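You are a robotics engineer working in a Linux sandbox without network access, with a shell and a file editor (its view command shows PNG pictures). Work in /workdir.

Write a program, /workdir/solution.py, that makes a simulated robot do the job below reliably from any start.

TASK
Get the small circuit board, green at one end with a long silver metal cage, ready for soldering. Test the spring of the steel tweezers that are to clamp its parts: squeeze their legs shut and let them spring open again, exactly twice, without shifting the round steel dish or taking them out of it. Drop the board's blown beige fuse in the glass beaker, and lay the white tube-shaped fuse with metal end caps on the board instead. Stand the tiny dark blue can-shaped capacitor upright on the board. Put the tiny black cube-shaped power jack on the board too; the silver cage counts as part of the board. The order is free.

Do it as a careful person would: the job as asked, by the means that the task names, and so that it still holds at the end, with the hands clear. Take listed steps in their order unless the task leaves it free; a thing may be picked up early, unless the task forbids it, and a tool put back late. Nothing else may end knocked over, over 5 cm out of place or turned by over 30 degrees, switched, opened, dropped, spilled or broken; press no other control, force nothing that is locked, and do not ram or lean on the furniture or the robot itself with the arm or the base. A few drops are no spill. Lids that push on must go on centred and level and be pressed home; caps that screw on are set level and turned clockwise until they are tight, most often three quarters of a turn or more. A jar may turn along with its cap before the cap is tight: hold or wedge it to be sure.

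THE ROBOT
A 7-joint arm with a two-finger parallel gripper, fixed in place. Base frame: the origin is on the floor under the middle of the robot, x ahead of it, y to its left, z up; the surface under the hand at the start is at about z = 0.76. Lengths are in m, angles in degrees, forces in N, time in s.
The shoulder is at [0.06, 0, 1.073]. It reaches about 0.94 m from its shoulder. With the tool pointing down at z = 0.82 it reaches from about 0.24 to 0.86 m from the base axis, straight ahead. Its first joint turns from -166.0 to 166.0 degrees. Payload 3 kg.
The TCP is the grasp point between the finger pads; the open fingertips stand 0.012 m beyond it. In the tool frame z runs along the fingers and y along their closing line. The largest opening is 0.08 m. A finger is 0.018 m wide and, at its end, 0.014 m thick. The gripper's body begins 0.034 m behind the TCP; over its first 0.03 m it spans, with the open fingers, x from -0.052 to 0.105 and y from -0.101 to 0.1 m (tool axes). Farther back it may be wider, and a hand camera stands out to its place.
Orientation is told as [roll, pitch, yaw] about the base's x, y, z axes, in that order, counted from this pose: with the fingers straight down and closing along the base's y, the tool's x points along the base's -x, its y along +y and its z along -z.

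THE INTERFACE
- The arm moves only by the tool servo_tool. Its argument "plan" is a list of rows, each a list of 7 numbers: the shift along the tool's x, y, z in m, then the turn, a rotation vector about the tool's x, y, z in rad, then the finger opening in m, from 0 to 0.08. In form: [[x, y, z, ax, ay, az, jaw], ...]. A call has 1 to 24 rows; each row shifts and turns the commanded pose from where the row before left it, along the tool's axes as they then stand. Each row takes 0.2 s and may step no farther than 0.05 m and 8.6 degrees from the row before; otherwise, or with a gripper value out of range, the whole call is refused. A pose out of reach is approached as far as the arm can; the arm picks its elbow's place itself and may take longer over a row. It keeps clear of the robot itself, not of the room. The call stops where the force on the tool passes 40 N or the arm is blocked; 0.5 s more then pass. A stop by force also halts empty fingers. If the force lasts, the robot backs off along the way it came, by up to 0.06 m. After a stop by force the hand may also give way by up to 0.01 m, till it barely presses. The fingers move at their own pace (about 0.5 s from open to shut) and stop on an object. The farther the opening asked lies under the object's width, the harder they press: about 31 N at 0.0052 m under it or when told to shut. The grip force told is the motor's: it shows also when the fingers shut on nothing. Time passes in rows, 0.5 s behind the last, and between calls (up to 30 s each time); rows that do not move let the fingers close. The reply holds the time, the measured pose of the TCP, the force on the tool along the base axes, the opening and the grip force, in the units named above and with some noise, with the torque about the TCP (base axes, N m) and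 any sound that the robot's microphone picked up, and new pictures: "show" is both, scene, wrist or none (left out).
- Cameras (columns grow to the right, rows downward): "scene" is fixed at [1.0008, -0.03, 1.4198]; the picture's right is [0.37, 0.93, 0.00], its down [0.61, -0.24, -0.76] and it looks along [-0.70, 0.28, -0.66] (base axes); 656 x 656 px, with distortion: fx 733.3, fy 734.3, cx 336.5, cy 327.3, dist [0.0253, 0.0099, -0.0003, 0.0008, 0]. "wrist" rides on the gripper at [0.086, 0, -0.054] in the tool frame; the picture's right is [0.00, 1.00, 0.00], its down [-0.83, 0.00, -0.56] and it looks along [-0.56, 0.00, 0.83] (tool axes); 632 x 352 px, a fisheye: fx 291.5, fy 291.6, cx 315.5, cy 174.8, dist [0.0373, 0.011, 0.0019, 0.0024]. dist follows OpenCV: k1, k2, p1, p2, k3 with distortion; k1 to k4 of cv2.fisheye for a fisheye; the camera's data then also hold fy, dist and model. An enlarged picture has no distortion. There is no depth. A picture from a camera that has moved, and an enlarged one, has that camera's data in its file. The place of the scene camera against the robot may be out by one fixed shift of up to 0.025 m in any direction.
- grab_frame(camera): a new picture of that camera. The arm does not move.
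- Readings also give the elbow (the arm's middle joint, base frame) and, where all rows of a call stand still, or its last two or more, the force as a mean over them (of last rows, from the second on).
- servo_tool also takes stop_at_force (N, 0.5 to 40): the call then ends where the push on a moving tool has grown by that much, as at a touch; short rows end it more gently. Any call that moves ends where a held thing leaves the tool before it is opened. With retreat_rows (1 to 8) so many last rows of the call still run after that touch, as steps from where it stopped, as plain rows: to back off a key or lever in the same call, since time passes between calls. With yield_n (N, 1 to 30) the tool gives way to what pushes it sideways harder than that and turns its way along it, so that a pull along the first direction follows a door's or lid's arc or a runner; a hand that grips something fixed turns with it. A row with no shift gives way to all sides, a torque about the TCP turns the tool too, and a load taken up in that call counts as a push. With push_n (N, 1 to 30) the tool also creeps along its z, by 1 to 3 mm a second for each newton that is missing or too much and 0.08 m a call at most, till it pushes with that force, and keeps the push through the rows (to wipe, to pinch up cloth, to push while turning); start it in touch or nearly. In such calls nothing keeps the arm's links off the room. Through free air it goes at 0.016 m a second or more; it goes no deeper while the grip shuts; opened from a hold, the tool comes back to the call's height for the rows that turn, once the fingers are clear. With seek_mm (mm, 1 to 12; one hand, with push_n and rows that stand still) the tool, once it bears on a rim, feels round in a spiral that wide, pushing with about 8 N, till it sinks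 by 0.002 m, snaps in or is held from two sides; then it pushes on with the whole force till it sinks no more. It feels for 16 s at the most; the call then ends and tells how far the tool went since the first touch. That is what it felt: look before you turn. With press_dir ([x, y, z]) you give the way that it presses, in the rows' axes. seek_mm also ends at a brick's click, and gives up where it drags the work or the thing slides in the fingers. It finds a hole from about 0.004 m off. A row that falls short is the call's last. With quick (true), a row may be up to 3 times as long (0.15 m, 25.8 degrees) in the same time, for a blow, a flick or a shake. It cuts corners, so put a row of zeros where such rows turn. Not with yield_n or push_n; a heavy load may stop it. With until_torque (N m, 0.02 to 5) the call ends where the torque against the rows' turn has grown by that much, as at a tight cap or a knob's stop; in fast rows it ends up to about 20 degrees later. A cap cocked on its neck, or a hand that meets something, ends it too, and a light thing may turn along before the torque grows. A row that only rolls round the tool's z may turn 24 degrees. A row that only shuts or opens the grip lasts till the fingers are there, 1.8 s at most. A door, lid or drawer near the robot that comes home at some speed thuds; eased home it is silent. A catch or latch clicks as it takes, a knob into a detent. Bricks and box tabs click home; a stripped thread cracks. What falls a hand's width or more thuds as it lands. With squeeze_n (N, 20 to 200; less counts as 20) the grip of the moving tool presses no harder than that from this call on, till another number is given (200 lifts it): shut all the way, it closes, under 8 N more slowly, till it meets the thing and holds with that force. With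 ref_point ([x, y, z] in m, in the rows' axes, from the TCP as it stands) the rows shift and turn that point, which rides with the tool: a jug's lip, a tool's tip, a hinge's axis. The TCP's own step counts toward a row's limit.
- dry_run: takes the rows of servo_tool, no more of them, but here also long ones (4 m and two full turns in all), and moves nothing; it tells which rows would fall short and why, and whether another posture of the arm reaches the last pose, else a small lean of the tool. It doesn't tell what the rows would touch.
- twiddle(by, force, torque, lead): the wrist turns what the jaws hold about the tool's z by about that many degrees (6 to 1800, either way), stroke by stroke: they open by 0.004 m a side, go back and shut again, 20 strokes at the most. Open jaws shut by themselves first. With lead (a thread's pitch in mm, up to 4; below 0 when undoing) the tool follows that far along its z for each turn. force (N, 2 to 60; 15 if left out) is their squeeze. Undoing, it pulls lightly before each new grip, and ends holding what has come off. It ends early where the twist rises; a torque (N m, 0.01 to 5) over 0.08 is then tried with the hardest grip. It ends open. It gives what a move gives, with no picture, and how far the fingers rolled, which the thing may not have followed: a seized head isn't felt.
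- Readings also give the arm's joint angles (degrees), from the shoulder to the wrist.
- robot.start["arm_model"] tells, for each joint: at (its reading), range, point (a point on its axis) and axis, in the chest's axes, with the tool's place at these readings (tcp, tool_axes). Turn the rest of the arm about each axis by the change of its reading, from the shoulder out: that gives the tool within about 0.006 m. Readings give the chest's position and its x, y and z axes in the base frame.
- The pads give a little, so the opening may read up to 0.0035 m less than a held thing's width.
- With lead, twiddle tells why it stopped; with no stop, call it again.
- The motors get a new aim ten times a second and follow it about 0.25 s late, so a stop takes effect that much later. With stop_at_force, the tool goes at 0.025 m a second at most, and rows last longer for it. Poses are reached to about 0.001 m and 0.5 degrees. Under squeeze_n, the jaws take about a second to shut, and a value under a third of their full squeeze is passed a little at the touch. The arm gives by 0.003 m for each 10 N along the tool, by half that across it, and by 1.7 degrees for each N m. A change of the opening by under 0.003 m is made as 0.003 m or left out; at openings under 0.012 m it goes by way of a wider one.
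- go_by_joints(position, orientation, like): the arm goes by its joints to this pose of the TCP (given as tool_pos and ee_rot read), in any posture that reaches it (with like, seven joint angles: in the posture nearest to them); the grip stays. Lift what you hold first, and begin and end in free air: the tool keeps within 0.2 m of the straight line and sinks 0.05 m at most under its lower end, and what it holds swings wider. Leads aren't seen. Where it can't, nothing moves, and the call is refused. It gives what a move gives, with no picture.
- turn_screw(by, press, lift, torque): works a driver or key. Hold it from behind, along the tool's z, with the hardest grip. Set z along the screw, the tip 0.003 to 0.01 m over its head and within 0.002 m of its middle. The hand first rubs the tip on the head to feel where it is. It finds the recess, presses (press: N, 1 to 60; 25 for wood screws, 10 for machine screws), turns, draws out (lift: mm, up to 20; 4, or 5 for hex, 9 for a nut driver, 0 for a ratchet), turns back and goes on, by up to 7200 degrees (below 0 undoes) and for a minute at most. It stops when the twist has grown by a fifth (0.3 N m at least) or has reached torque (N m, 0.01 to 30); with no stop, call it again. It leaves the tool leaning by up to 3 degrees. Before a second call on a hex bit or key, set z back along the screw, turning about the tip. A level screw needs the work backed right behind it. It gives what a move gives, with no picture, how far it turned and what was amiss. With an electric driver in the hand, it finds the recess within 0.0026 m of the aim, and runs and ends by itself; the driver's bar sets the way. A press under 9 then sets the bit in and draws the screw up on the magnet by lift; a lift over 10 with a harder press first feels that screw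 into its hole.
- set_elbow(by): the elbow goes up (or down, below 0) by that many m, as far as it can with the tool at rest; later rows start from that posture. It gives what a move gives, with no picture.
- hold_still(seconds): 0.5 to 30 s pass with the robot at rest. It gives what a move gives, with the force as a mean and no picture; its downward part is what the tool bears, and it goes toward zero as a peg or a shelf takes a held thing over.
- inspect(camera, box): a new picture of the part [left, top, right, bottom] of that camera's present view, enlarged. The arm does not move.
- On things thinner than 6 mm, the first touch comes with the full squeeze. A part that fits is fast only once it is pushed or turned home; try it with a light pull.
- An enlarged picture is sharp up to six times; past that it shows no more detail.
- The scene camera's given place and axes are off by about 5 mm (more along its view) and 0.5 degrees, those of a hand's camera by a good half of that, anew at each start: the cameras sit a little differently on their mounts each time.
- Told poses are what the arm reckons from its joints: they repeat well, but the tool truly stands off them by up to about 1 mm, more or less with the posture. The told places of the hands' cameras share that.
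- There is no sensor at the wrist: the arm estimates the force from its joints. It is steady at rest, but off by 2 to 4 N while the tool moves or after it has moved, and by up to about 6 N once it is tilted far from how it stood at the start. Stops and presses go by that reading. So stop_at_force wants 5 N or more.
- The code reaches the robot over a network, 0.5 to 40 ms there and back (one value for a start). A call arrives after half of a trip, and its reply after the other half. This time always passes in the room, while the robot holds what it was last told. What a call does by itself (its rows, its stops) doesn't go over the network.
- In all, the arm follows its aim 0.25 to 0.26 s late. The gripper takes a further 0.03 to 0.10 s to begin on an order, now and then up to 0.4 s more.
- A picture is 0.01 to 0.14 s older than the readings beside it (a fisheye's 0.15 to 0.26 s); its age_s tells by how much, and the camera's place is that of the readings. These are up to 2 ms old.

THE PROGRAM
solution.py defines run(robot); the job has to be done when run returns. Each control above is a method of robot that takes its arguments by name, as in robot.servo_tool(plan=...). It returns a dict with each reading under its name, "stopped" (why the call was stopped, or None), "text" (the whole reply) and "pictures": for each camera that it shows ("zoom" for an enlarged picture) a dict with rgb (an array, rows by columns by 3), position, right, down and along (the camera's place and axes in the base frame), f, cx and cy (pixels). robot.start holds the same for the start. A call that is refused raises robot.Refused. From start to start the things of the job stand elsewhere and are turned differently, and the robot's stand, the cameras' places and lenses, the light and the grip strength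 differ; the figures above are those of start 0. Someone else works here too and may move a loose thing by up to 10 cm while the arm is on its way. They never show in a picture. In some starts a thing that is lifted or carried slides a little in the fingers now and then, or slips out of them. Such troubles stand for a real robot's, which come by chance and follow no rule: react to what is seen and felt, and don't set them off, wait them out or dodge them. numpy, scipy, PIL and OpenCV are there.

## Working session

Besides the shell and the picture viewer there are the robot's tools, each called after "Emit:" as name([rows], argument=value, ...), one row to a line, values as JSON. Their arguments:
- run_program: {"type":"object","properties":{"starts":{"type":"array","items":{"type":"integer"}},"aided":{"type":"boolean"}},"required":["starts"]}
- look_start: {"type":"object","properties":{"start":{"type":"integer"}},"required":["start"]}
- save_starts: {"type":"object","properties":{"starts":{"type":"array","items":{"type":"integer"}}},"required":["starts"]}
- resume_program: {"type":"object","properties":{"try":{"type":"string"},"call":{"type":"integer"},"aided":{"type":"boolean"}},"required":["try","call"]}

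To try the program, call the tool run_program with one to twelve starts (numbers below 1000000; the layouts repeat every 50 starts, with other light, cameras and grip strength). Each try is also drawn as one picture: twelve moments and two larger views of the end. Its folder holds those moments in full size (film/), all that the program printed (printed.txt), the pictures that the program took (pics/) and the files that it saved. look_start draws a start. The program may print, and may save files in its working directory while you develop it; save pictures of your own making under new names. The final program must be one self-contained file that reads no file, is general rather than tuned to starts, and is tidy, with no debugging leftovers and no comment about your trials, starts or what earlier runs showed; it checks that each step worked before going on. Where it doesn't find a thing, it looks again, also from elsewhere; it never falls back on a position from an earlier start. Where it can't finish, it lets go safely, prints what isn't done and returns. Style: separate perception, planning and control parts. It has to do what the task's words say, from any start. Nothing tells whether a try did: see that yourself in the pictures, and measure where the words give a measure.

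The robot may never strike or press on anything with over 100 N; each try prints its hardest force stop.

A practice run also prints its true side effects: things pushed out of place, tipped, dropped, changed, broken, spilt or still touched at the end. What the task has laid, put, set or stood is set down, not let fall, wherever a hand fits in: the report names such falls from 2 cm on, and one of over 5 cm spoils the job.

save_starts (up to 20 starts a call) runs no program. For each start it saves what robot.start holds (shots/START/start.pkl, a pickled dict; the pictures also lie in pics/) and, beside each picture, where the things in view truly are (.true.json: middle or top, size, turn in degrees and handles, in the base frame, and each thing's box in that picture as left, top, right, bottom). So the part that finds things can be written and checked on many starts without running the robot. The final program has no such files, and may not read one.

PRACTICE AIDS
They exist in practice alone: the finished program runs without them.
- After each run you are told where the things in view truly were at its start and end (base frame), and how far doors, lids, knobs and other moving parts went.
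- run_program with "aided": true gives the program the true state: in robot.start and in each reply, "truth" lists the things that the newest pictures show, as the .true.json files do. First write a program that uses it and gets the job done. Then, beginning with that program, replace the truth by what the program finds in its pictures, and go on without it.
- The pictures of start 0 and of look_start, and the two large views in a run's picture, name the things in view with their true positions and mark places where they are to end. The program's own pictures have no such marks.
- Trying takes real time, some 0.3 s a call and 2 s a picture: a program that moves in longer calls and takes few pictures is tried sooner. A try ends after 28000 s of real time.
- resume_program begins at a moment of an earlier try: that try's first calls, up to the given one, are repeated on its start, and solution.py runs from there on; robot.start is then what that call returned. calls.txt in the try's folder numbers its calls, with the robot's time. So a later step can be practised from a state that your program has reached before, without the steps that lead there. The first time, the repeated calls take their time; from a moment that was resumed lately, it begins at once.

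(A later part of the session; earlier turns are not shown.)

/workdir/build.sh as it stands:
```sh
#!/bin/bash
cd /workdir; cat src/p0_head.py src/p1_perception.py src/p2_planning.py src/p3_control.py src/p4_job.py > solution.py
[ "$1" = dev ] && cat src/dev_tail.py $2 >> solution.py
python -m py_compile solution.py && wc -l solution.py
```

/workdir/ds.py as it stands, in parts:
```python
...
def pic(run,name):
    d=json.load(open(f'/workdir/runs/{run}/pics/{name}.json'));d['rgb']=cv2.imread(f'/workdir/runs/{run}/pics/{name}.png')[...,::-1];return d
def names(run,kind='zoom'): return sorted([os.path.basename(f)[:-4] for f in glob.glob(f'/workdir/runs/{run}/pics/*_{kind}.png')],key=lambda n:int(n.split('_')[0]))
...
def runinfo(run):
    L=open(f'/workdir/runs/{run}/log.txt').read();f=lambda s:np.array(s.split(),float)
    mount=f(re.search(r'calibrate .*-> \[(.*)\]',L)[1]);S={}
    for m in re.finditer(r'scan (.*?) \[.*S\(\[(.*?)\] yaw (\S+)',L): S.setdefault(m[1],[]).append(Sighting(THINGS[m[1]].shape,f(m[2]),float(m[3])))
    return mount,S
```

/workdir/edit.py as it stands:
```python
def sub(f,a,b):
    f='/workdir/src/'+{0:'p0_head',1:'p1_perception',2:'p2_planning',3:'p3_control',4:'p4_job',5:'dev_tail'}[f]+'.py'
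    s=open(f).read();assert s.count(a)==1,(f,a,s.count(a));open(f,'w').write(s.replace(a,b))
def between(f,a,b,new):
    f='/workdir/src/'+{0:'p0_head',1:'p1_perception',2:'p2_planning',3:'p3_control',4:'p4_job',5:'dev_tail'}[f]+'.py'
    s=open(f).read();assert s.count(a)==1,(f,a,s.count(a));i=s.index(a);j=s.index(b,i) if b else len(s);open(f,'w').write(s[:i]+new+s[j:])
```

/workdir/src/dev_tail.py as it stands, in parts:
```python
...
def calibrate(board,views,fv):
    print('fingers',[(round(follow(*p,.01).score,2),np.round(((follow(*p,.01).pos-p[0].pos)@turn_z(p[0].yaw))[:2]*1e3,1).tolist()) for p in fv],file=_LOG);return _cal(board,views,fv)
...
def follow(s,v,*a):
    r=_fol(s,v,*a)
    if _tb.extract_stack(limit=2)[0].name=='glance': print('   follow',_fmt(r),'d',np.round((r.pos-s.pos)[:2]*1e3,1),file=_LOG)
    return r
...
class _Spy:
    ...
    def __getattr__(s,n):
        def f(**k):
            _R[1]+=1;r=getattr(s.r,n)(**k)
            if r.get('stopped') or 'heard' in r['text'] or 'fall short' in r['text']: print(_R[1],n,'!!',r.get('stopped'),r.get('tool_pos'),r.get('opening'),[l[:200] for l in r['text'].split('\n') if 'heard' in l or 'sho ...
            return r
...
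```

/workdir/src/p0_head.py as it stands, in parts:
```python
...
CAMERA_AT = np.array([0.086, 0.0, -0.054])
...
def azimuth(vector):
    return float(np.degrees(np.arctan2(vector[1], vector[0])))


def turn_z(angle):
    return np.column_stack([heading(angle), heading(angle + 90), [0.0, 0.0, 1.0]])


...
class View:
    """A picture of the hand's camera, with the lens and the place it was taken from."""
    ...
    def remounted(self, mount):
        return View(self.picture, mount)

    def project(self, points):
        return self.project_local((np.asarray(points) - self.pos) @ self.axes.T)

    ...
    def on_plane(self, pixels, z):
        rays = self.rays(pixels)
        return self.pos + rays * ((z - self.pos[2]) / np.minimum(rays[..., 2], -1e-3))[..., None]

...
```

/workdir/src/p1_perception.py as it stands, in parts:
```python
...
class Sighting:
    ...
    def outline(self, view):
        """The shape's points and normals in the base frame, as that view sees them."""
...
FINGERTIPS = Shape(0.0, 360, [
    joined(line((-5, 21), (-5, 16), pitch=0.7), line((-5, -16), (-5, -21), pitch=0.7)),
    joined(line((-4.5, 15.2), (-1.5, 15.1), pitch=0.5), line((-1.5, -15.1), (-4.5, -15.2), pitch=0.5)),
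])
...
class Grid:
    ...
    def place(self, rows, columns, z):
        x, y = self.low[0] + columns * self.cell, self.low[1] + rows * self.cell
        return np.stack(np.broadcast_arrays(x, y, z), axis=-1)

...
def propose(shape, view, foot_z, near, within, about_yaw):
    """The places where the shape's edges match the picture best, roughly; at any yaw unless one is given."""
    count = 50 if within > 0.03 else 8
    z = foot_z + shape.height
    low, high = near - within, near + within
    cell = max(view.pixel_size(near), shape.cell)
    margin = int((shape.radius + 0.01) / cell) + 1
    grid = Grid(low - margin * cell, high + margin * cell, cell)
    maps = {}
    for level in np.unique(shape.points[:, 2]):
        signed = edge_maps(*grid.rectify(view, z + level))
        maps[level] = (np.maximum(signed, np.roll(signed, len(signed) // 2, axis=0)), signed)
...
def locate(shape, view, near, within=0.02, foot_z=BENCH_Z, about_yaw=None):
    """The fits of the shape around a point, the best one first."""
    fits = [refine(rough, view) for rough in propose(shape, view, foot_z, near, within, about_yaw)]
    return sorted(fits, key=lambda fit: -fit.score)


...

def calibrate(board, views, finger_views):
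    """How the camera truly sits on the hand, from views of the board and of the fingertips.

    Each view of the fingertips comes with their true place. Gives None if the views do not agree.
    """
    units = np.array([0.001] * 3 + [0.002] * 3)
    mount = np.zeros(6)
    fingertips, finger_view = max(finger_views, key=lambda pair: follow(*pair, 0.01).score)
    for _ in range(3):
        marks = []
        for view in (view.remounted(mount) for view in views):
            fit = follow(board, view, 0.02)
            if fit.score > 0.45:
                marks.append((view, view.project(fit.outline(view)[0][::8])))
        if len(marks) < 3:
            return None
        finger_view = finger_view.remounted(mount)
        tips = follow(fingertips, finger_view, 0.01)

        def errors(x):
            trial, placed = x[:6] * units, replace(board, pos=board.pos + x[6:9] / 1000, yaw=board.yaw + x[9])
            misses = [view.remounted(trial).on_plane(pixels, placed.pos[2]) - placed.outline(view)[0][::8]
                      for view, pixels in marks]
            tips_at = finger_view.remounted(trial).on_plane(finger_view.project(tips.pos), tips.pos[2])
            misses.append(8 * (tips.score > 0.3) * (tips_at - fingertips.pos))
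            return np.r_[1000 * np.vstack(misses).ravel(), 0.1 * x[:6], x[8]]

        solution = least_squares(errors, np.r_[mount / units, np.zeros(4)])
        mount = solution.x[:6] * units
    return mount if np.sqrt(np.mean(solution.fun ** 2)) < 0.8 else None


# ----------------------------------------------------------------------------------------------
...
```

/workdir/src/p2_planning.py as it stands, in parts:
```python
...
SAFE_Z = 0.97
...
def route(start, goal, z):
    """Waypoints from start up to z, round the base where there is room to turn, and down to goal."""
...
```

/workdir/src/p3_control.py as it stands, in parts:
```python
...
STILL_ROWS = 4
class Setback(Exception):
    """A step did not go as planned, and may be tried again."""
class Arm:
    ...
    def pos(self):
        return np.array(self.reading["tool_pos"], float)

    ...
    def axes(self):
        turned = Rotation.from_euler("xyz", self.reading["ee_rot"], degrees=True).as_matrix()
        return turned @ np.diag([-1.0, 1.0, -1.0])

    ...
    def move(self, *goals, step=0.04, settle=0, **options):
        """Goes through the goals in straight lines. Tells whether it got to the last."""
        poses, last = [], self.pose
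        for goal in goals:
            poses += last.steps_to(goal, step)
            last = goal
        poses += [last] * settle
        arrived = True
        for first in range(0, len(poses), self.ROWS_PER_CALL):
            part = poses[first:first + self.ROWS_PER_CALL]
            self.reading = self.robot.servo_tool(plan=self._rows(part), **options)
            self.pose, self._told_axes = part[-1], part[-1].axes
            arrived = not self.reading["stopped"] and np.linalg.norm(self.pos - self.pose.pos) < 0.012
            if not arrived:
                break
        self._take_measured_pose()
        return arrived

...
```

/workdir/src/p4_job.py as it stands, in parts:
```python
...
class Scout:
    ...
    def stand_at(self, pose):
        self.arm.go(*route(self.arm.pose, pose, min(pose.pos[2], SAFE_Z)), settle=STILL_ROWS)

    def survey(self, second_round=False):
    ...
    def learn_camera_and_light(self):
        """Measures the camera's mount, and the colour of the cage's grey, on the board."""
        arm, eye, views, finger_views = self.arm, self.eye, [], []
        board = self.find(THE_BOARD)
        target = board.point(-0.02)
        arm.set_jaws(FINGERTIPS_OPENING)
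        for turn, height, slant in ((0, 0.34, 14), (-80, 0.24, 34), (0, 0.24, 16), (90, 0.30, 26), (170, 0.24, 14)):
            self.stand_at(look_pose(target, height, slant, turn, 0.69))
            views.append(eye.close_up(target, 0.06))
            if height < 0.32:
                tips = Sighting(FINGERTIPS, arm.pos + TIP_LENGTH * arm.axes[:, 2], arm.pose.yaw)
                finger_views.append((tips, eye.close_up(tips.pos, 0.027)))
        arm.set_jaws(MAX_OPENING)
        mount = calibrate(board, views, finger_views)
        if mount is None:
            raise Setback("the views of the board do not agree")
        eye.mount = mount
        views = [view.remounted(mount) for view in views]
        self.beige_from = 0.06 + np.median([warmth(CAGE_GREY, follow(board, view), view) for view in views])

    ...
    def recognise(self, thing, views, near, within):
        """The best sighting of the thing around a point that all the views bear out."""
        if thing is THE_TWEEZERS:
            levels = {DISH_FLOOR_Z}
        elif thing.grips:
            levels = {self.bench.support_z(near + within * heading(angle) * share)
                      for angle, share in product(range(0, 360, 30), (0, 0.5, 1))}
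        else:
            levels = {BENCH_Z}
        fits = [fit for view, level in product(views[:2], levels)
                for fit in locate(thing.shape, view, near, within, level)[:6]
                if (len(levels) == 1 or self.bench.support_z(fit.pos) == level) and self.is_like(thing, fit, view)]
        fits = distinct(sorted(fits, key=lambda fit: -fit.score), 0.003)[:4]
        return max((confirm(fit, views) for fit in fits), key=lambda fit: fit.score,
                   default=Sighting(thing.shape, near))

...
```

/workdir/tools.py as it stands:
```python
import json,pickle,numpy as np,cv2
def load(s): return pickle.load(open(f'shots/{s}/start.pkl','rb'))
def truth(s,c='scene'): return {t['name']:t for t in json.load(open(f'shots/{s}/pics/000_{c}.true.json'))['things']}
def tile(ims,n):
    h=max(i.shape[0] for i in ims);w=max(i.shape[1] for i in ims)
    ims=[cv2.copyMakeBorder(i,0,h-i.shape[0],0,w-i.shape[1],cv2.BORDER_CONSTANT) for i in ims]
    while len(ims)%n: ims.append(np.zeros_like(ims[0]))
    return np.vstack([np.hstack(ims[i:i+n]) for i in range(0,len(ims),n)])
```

View /workdir/v/a.png

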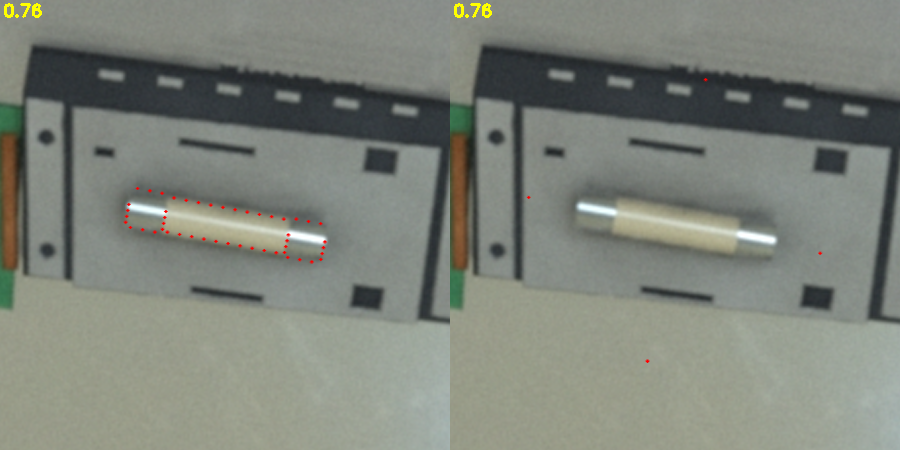

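```bash
cd /workdir && python - <<'EOF'
from edit import *
sub(1,"    count = 50 if within > 0.03 else 8\n","    count = 50 if within > 0.03 else 24 if within > 0.012 else 8\n")
sub(4,"locate(thing.shape, view, near, within, level)[:6]","locate(thing.shape, view, near, within, level)")
sub(4,"self.beige_from = 0.06 +","self.beige_from = 0.04 +")
between(1,"def calibrate(board, views, finger_views):","\n\n# -----",'''def calibrate(board, views, finger_views):
    """How the camera truly sits on the hand, from views of the board and of the fingertips.

    Each view of the fingertips comes with their true place. Gives None if the views do not agree.
    """
    units = np.array([0.001] * 3 + [0.002] * 3)
    mount = np.zeros(6)
    for with_fingers in (False, False, True, True):
        board_marks, finger_marks = [], []
        for view in (view.remounted(mount) for view in views):
            fit = follow(board, view, 0.02)
            if fit.score > 0.45:
                board_marks.append((view, view.project(fit.outline(view)[0][::8])))
        if len(board_marks) < 3:
            return None
        for tips, view in finger_views if with_fingers else ():
            view = view.remounted(mount)
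            fit = follow(tips, view, 0.012)
            if fit.score > 0.6:
                finger_marks += [(view, view.project(fit.pos), tips.pos)] * 5

        def errors(x):
            trial, placed = x[:6] * units, replace(board, pos=board.pos + x[6:9] / 1000, yaw=board.yaw + x[9])
            misses = [view.remounted(trial).on_plane(pixels, placed.pos[2]) - placed.outline(view)[0][::8]
                      for view, pixels in board_marks]
            misses += [view.remounted(trial).on_plane(pixel, pos[2]) - pos for view, pixel, pos in finger_marks]
            return np.r_[1000 * np.vstack(misses)[:, :2].ravel(), 0.1 * x[:6], x[8]]

        solution = least_squares(errors, np.r_[mount / units, np.zeros(4)], loss="cauchy")
        mount = solution.x[:6] * units
    return mount if np.median(abs(solution.fun)) < 0.7 else None
''')
EOF
cat > t12.py <<'EOF'
from ds import *
import ds,sys,time
for run in sys.argv[1:]:
  mount,S=runinfo(run);V=[];Fv=[]
  for n in names(run)[13:22]:
    p=pic(run,n);v=View(p)
    if len(V)<1 or (len(V)==len(Fv)+1): V.append(v);continue
    y=azimuth(v.axes[0])-90
    A0=np.array([[0,1,0],[-.829,0,-.559],[-.559,0,.829]]);A=v.axes.T@A0
    tcp=v.pos-A@CAMERA_AT;Fv.append((Sighting(FINGERTIPS,tcp+A[:,2]*.012,y),v))
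  t=time.time();m=calibrate(S['board'][0],V,Fv);t=time.time()-t;m0=calibrate(S['board'][0],V,[])
  print(run,round(t,1),(mount*1e3).round(1),(m*1e3).round(1),(m0*1e3).round(1))
  for mm in (m0,m): print('   ',[(round(x.score,2),((x.pos-s.pos)@turn_z(s.yaw)*1e3)[:2].round(1).tolist()) for s,v in Fv for x in [follow(s,v.remounted(mm),.012)]])
EOF
python t12.py 011_start2 011_start3 011_start4 011_start10 011_start13 011_start15 009_start0
cat > solution.py <<'EOF'
import numpy as np
def run(robot):
    def go(row,n):
        r=robot.servo_tool(plan=[row+[0.08]]*n);print(r['tool_pos'],r['ee_rot'],r['stopped'],[l[:260] for l in r['text'].split('\n')[:1]])
    go([-.04,0,0,0,0,0],16)
    go([.04,0,0,0,0,0],16)
    go([0,0,0,0,0,.3],14)
    go([0,0,0,0,0,-.3],14)
EOF
```

```text
011_start2 15.7 [-0.6 -1.  -1.6 -2.7  0.1  5.3] [ 0.3 -0.3 -2.4 -1.8 -2.6  3.6] [ 0.1 -1.3 -1.3 -3.3 -1.8  4.1]
    [(1.0, [-1.8, -0.2]), (0.77, [-1.8, -0.2]), (0.94, [-1.8, -0.1]), (0.74, [-1.6, -0.0])]
    [(0.95, [-0.1, -0.0]), (0.82, [-0.1, 0.1]), (0.96, [-0.1, 0.1]), (0.71, [0.1, -0.3])]
011_start3 19.1 [ 0.3 -5.7  2.7 -3.7  8.1 -5.5] [ 0.6 -5.   2.  -2.2  7.4 -6. ] [ 0.3 -5.4  2.3 -3.1  8.2 -5.5]
    [(1.0, [-0.6, -0.2]), (1.0, [-0.6, -0.2]), (1.0, [-0.6, -0.2]), (0.85, [-10.7, -1.5])]
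    [(1.0, [0.1, -0.0]), (1.0, [0.0, -0.0]), (0.99, [0.1, -0.0]), (0.81, [-10.1, -1.1])]
011_start4 18.3 [ 1.7 -1.2 -0.3 -3.8 -0.7  1.6] [ 1.7 -0.8 -0.8 -3.2 -0.6  1.8] [ 1.4 -1.4 -0.1 -4.1  0.4  2.2]
    [(1.0, [-1.2, -0.1]), (0.96, [-1.2, -0.3]), (1.0, [-1.1, -0.2]), (0.76, [-1.0, 0.0])]
    [(0.99, [-0.1, 0.0]), (0.8, [-0.1, 0.0]), (0.99, [-0.0, 0.0]), (0.71, [0.2, -0.2])]
011_start10 19.3 [-1.1  3.4 -1.6 -7.6 -4.8 -0.2] [-1.6  3.8 -2.1 -7.2 -3.4  0.7] [-1.1  2.6 -0.8 -9.3 -4.9 -0.3]
    [(0.75, [-2.1, 0.4]), (0.74, [-2.2, 0.4]), (0.94, [-2.1, -0.0]), (0.91, [-1.9, 0.8])]
    [(1.0, [-0.1, 0.0]), (1.0, [-0.1, 0.0]), (1.0, [-0.1, 0.0]), (0.72, [-2.6, -1.1])]
011_start13 19.4 [ 3.3 -2.7 -5.1 -2.7 -5.  -2.7] [ 3.3 -1.6 -6.2 -0.8 -4.8 -2.7] [ 3.1 -2.8 -5.  -2.8 -4.3 -2.2]
    [(0.98, [-1.9, -0.1]), (0.95, [-1.8, -0.1]), (0.98, [-1.8, -0.1]), (0.93, [-1.7, 0.2])]
    [(0.99, [0.1, -0.0]), (0.96, [0.2, -0.0]), (0.99, [0.2, 0.1]), (0.72, [-2.5, 0.1])]
011_start15 19.4 [-0.3  3.3 -2.2 -1.5  4.7 -0.4] [ 0.7  3.9 -2.8 -0.6  1.6 -2.6] [ 1.   3.6 -2.6 -1.1  0.7 -3.1]
    [(1.0, [-0.4, 0.5]), (0.82, [-0.4, -0.5]), (1.0, [-0.4, 0.5]), (0.71, [-0.2, 0.4])]
    [(1.0, [-0.1, 0.3]), (0.83, [-0.1, -0.8]), (1.0, [-0.1, 0.3]), (0.73, [0.1, 0.1])]
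009_start0 17.3 [-0.6  0.9  0.9  4.   8.3  3.4] [ 0.4  2.  -0.2  5.9  5.2  1.3] [0.6 1.2 0.5 4.6 4.7 1.1]
    [(1.0, [-1.1, 0.2]), (1.0, [-1.1, 0.2]), (1.0, [-1.1, 0.2]), (0.73, [-1.0, 0.4])]
    [(0.99, [0.1, 0.1]), (0.99, [0.1, 0.1]), (0.99, [0.2, 0.1]), (0.73, [-3.2, 0.1])]
```

Emit:
resume_program(try="011_start2", call=1)

```text
start 2: the program ran to its end; ended at 17 s after 4 calls; force stops 0; side effects: none; picture: runs/012_start2/film.png
truly, at the start (base frame, m): tweezers leg middle [0.544, -0.224, 0.778], turned to -0.0 degrees (shut 0.0, open 5.0); beige ceramic fuse middle [0.57, 0.103, 0.769], turned -90.0 degrees; small glass beaker middle [0.375, 0.088, 0.788], turned 83.0 degrees; blue capacitor middle [0.747, -0.134, 0.77], turned 47.0 degrees; card slot board middle [0.57, 0.083, 0.763], turned -90.0 degrees; white ceramic fuse middle [0.816, 0.136, 0.763], turned 105.0 degrees; spare power jack middle [0.448, -0.156, 0.765], turned -46.0 degrees; steel parts dish middle [0.55, -0.237, 0.781], turned -90.0 degrees; steel tweezers middle [0.55, -0.226, 0.778], turned -92.0 degrees
truly, at the end (base frame, m): tweezers leg middle [0.544, -0.224, 0.778], turned to -0.0 degrees (shut 0.0, open 5.0); beige ceramic fuse middle [0.57, 0.103, 0.769], turned -90.0 degrees; small glass beaker middle [0.375, 0.088, 0.788], turned 83.0 degrees; blue capacitor middle [0.747, -0.134, 0.77], turned 47.0 degrees; card slot board middle [0.57, 0.083, 0.763], turned -90.0 degrees; white ceramic fuse middle [0.816, 0.136, 0.763], turned 105.0 degrees; spare power jack middle [0.448, -0.156, 0.765], turned -46.0 degrees
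truly, parts that move: tweezers leg turns from 0 (shut) to 5 (open) degrees: -0 at the start, -0 to -0 on the way, -0 at the end; supply current limit knob turns from 0 (shut) to 270 (open) degrees: 0 at the start, 0 to 0 on the way, 0 at the end; supply volts knob turns from 0 (shut) to 270 (open) degrees: 0 at the start, 0 to 0 on the way, 0 at the end; top left parts cabinet drawer slides from 0 (shut) to 125 (open) mm: 0 at the start, 0 to 0 on the way, 0 at the end; supply power switch turns from 0 (shut) to 40 (open) degrees: -0 at the start, -0 to -0 on the way, -0 at the end; middle left parts cabinet drawer slides from 0 (shut) to 125 (open) mm: 0 at the start, 0 to 0 on the way, 0 at the end
[0.7442, -0.346, 1.1028] [0.1, -0.1, -0.1] None ['clock: 4.0']
[0.1049, -0.3464, 1.1025] [0.0, -0.2, -0.1] None ['clock: 9.0']
[0.1057, -0.3472, 1.1016] [-0.1, 0.0, 119.4] None ['clock: 12.7']
[0.1043, -0.3469, 1.1028] [0.1, 0.1, -0.2] None ['clock: 16.8']
```

```bash
cd /workdir && python - <<'EOF'
from edit import *
sub(1,"(False, False, True, True)","(False, False, True)")
EOF
cat > solution.py <<'EOF'
import numpy as np
def run(robot):
    def go(row,n):
        r=robot.servo_tool(plan=[row+[0.08]]*n);print(r['tool_pos'],r['ee_rot'],r['stopped'],[l[:300] for l in r['text'].split('\n') if 'reach' in l or 'short' in l or 'command' in l])
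    go([-.04,0,0,0,0,0],22)
    go([.04,0,0,0,0,0],12)
    go([0,0,0,0,0,.3],20)
    go([0,0,0,0,0,-.3],20)
EOF
```

```text
(no output)
```

Emit:
resume_program(try="011_start2", call=1)

```text
start 2: the program ran to its end; ended at 18 s after 4 calls; force stops 0; side effects: none; picture: runs/013_start2/film.png
truly, at the start (base frame, m): tweezers leg middle [0.544, -0.224, 0.778], turned to -0.0 degrees (shut 0.0, open 5.0); beige ceramic fuse middle [0.57, 0.103, 0.769], turned -90.0 degrees; small glass beaker middle [0.375, 0.088, 0.788], turned 83.0 degrees; blue capacitor middle [0.747, -0.134, 0.77], turned 47.0 degrees; card slot board middle [0.57, 0.083, 0.763], turned -90.0 degrees; white ceramic fuse middle [0.816, 0.136, 0.763], turned 105.0 degrees; spare power jack middle [0.448, -0.156, 0.765], turned -46.0 degrees; steel parts dish middle [0.55, -0.237, 0.781], turned -90.0 degrees; steel tweezers middle [0.55, -0.226, 0.778], turned -92.0 degrees
truly, at the end (base frame, m): tweezers leg middle [0.544, -0.224, 0.778], turned to -0.0 degrees (shut 0.0, open 5.0); beige ceramic fuse middle [0.57, 0.103, 0.769], turned -90.0 degrees; small glass beaker middle [0.375, 0.088, 0.788], turned 83.0 degrees; blue capacitor middle [0.747, -0.134, 0.77], turned 47.0 degrees; card slot board middle [0.57, 0.083, 0.763], turned -90.0 degrees; white ceramic fuse middle [0.816, 0.136, 0.763], turned 105.0 degrees; spare power jack middle [0.448, -0.156, 0.765], turned -46.0 degrees
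truly, parts that move: tweezers leg turns from 0 (shut) to 5 (open) degrees: -0 at the start, -0 to -0 on the way, -0 at the end; supply current limit knob turns from 0 (shut) to 270 (open) degrees: 0 at the start, 0 to 0 on the way, 0 at the end; supply volts knob turns from 0 (shut) to 270 (open) degrees: 0 at the start, 0 to 0 on the way, 0 at the end; top left parts cabinet drawer slides from 0 (shut) to 125 (open) mm: 0 at the start, 0 to 0 on the way, 0 at the end; supply power switch turns from 0 (shut) to 40 (open) degrees: -0 at the start, -0 to -0 on the way, -0 at the end; middle left parts cabinet drawer slides from 0 (shut) to 125 (open) mm: 0 at the start, 0 to 0 on the way, 0 at the end
[0.7442, -0.346, 1.1028] [0.1, -0.1, -0.1] None ['out of reach, approached as far as the arm can: row 11 (row 11: the arm is stretched; short by 0.035 m and 0.0 degrees)']
[0.264, -0.3465, 1.1021] [0.0, -0.3, -0.1] None []
[0.2634, -0.3457, 1.1038] [-0.2, -0.2, 122.5] None ['out of reach, approached as far as the arm can: row 14 (row 14: joint 1, 2, 7 at its end (1 is at the shoulder); short by 0.001 m and 3.0 degrees)']
[0.2637, -0.3462, 1.1037] [-0.3, -0.2, 106.2] None []
```

```bash
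cd /workdir && python - <<'EOF'
from edit import *
sub(3,'''            arrived = not self.reading["stopped"] and np.linalg.norm(self.pos - self.pose.pos) < 0.012
''','''            arrived = not (self.reading["stopped"] or "out of reach" in self.reading["text"]
                           or np.linalg.norm(self.pos - self.pose.pos) > 0.012)
''')
sub(4,'''        self.arm.go(*route(self.arm.pose, pose, min(pose.pos[2], SAFE_Z)), settle=STILL_ROWS)
''','''        """Takes the camera to the pose, or as near to it as the arm reaches."""
        arm = self.arm
        if not arm.move(*route(arm.pose, pose, min(pose.pos[2], SAFE_Z)), settle=STILL_ROWS):
            if arm.reading["stopped"]:
                raise Setback(arm.reading["stopped"])
            arm.move(settle=STILL_ROWS)
''')
sub(5,"or 'fall short' in r['text']:","or 'fall short' in r['text'] or 'out of reach' in r['text']:")
EOF
./build.sh dev
```

```text
1458 solution.py
```

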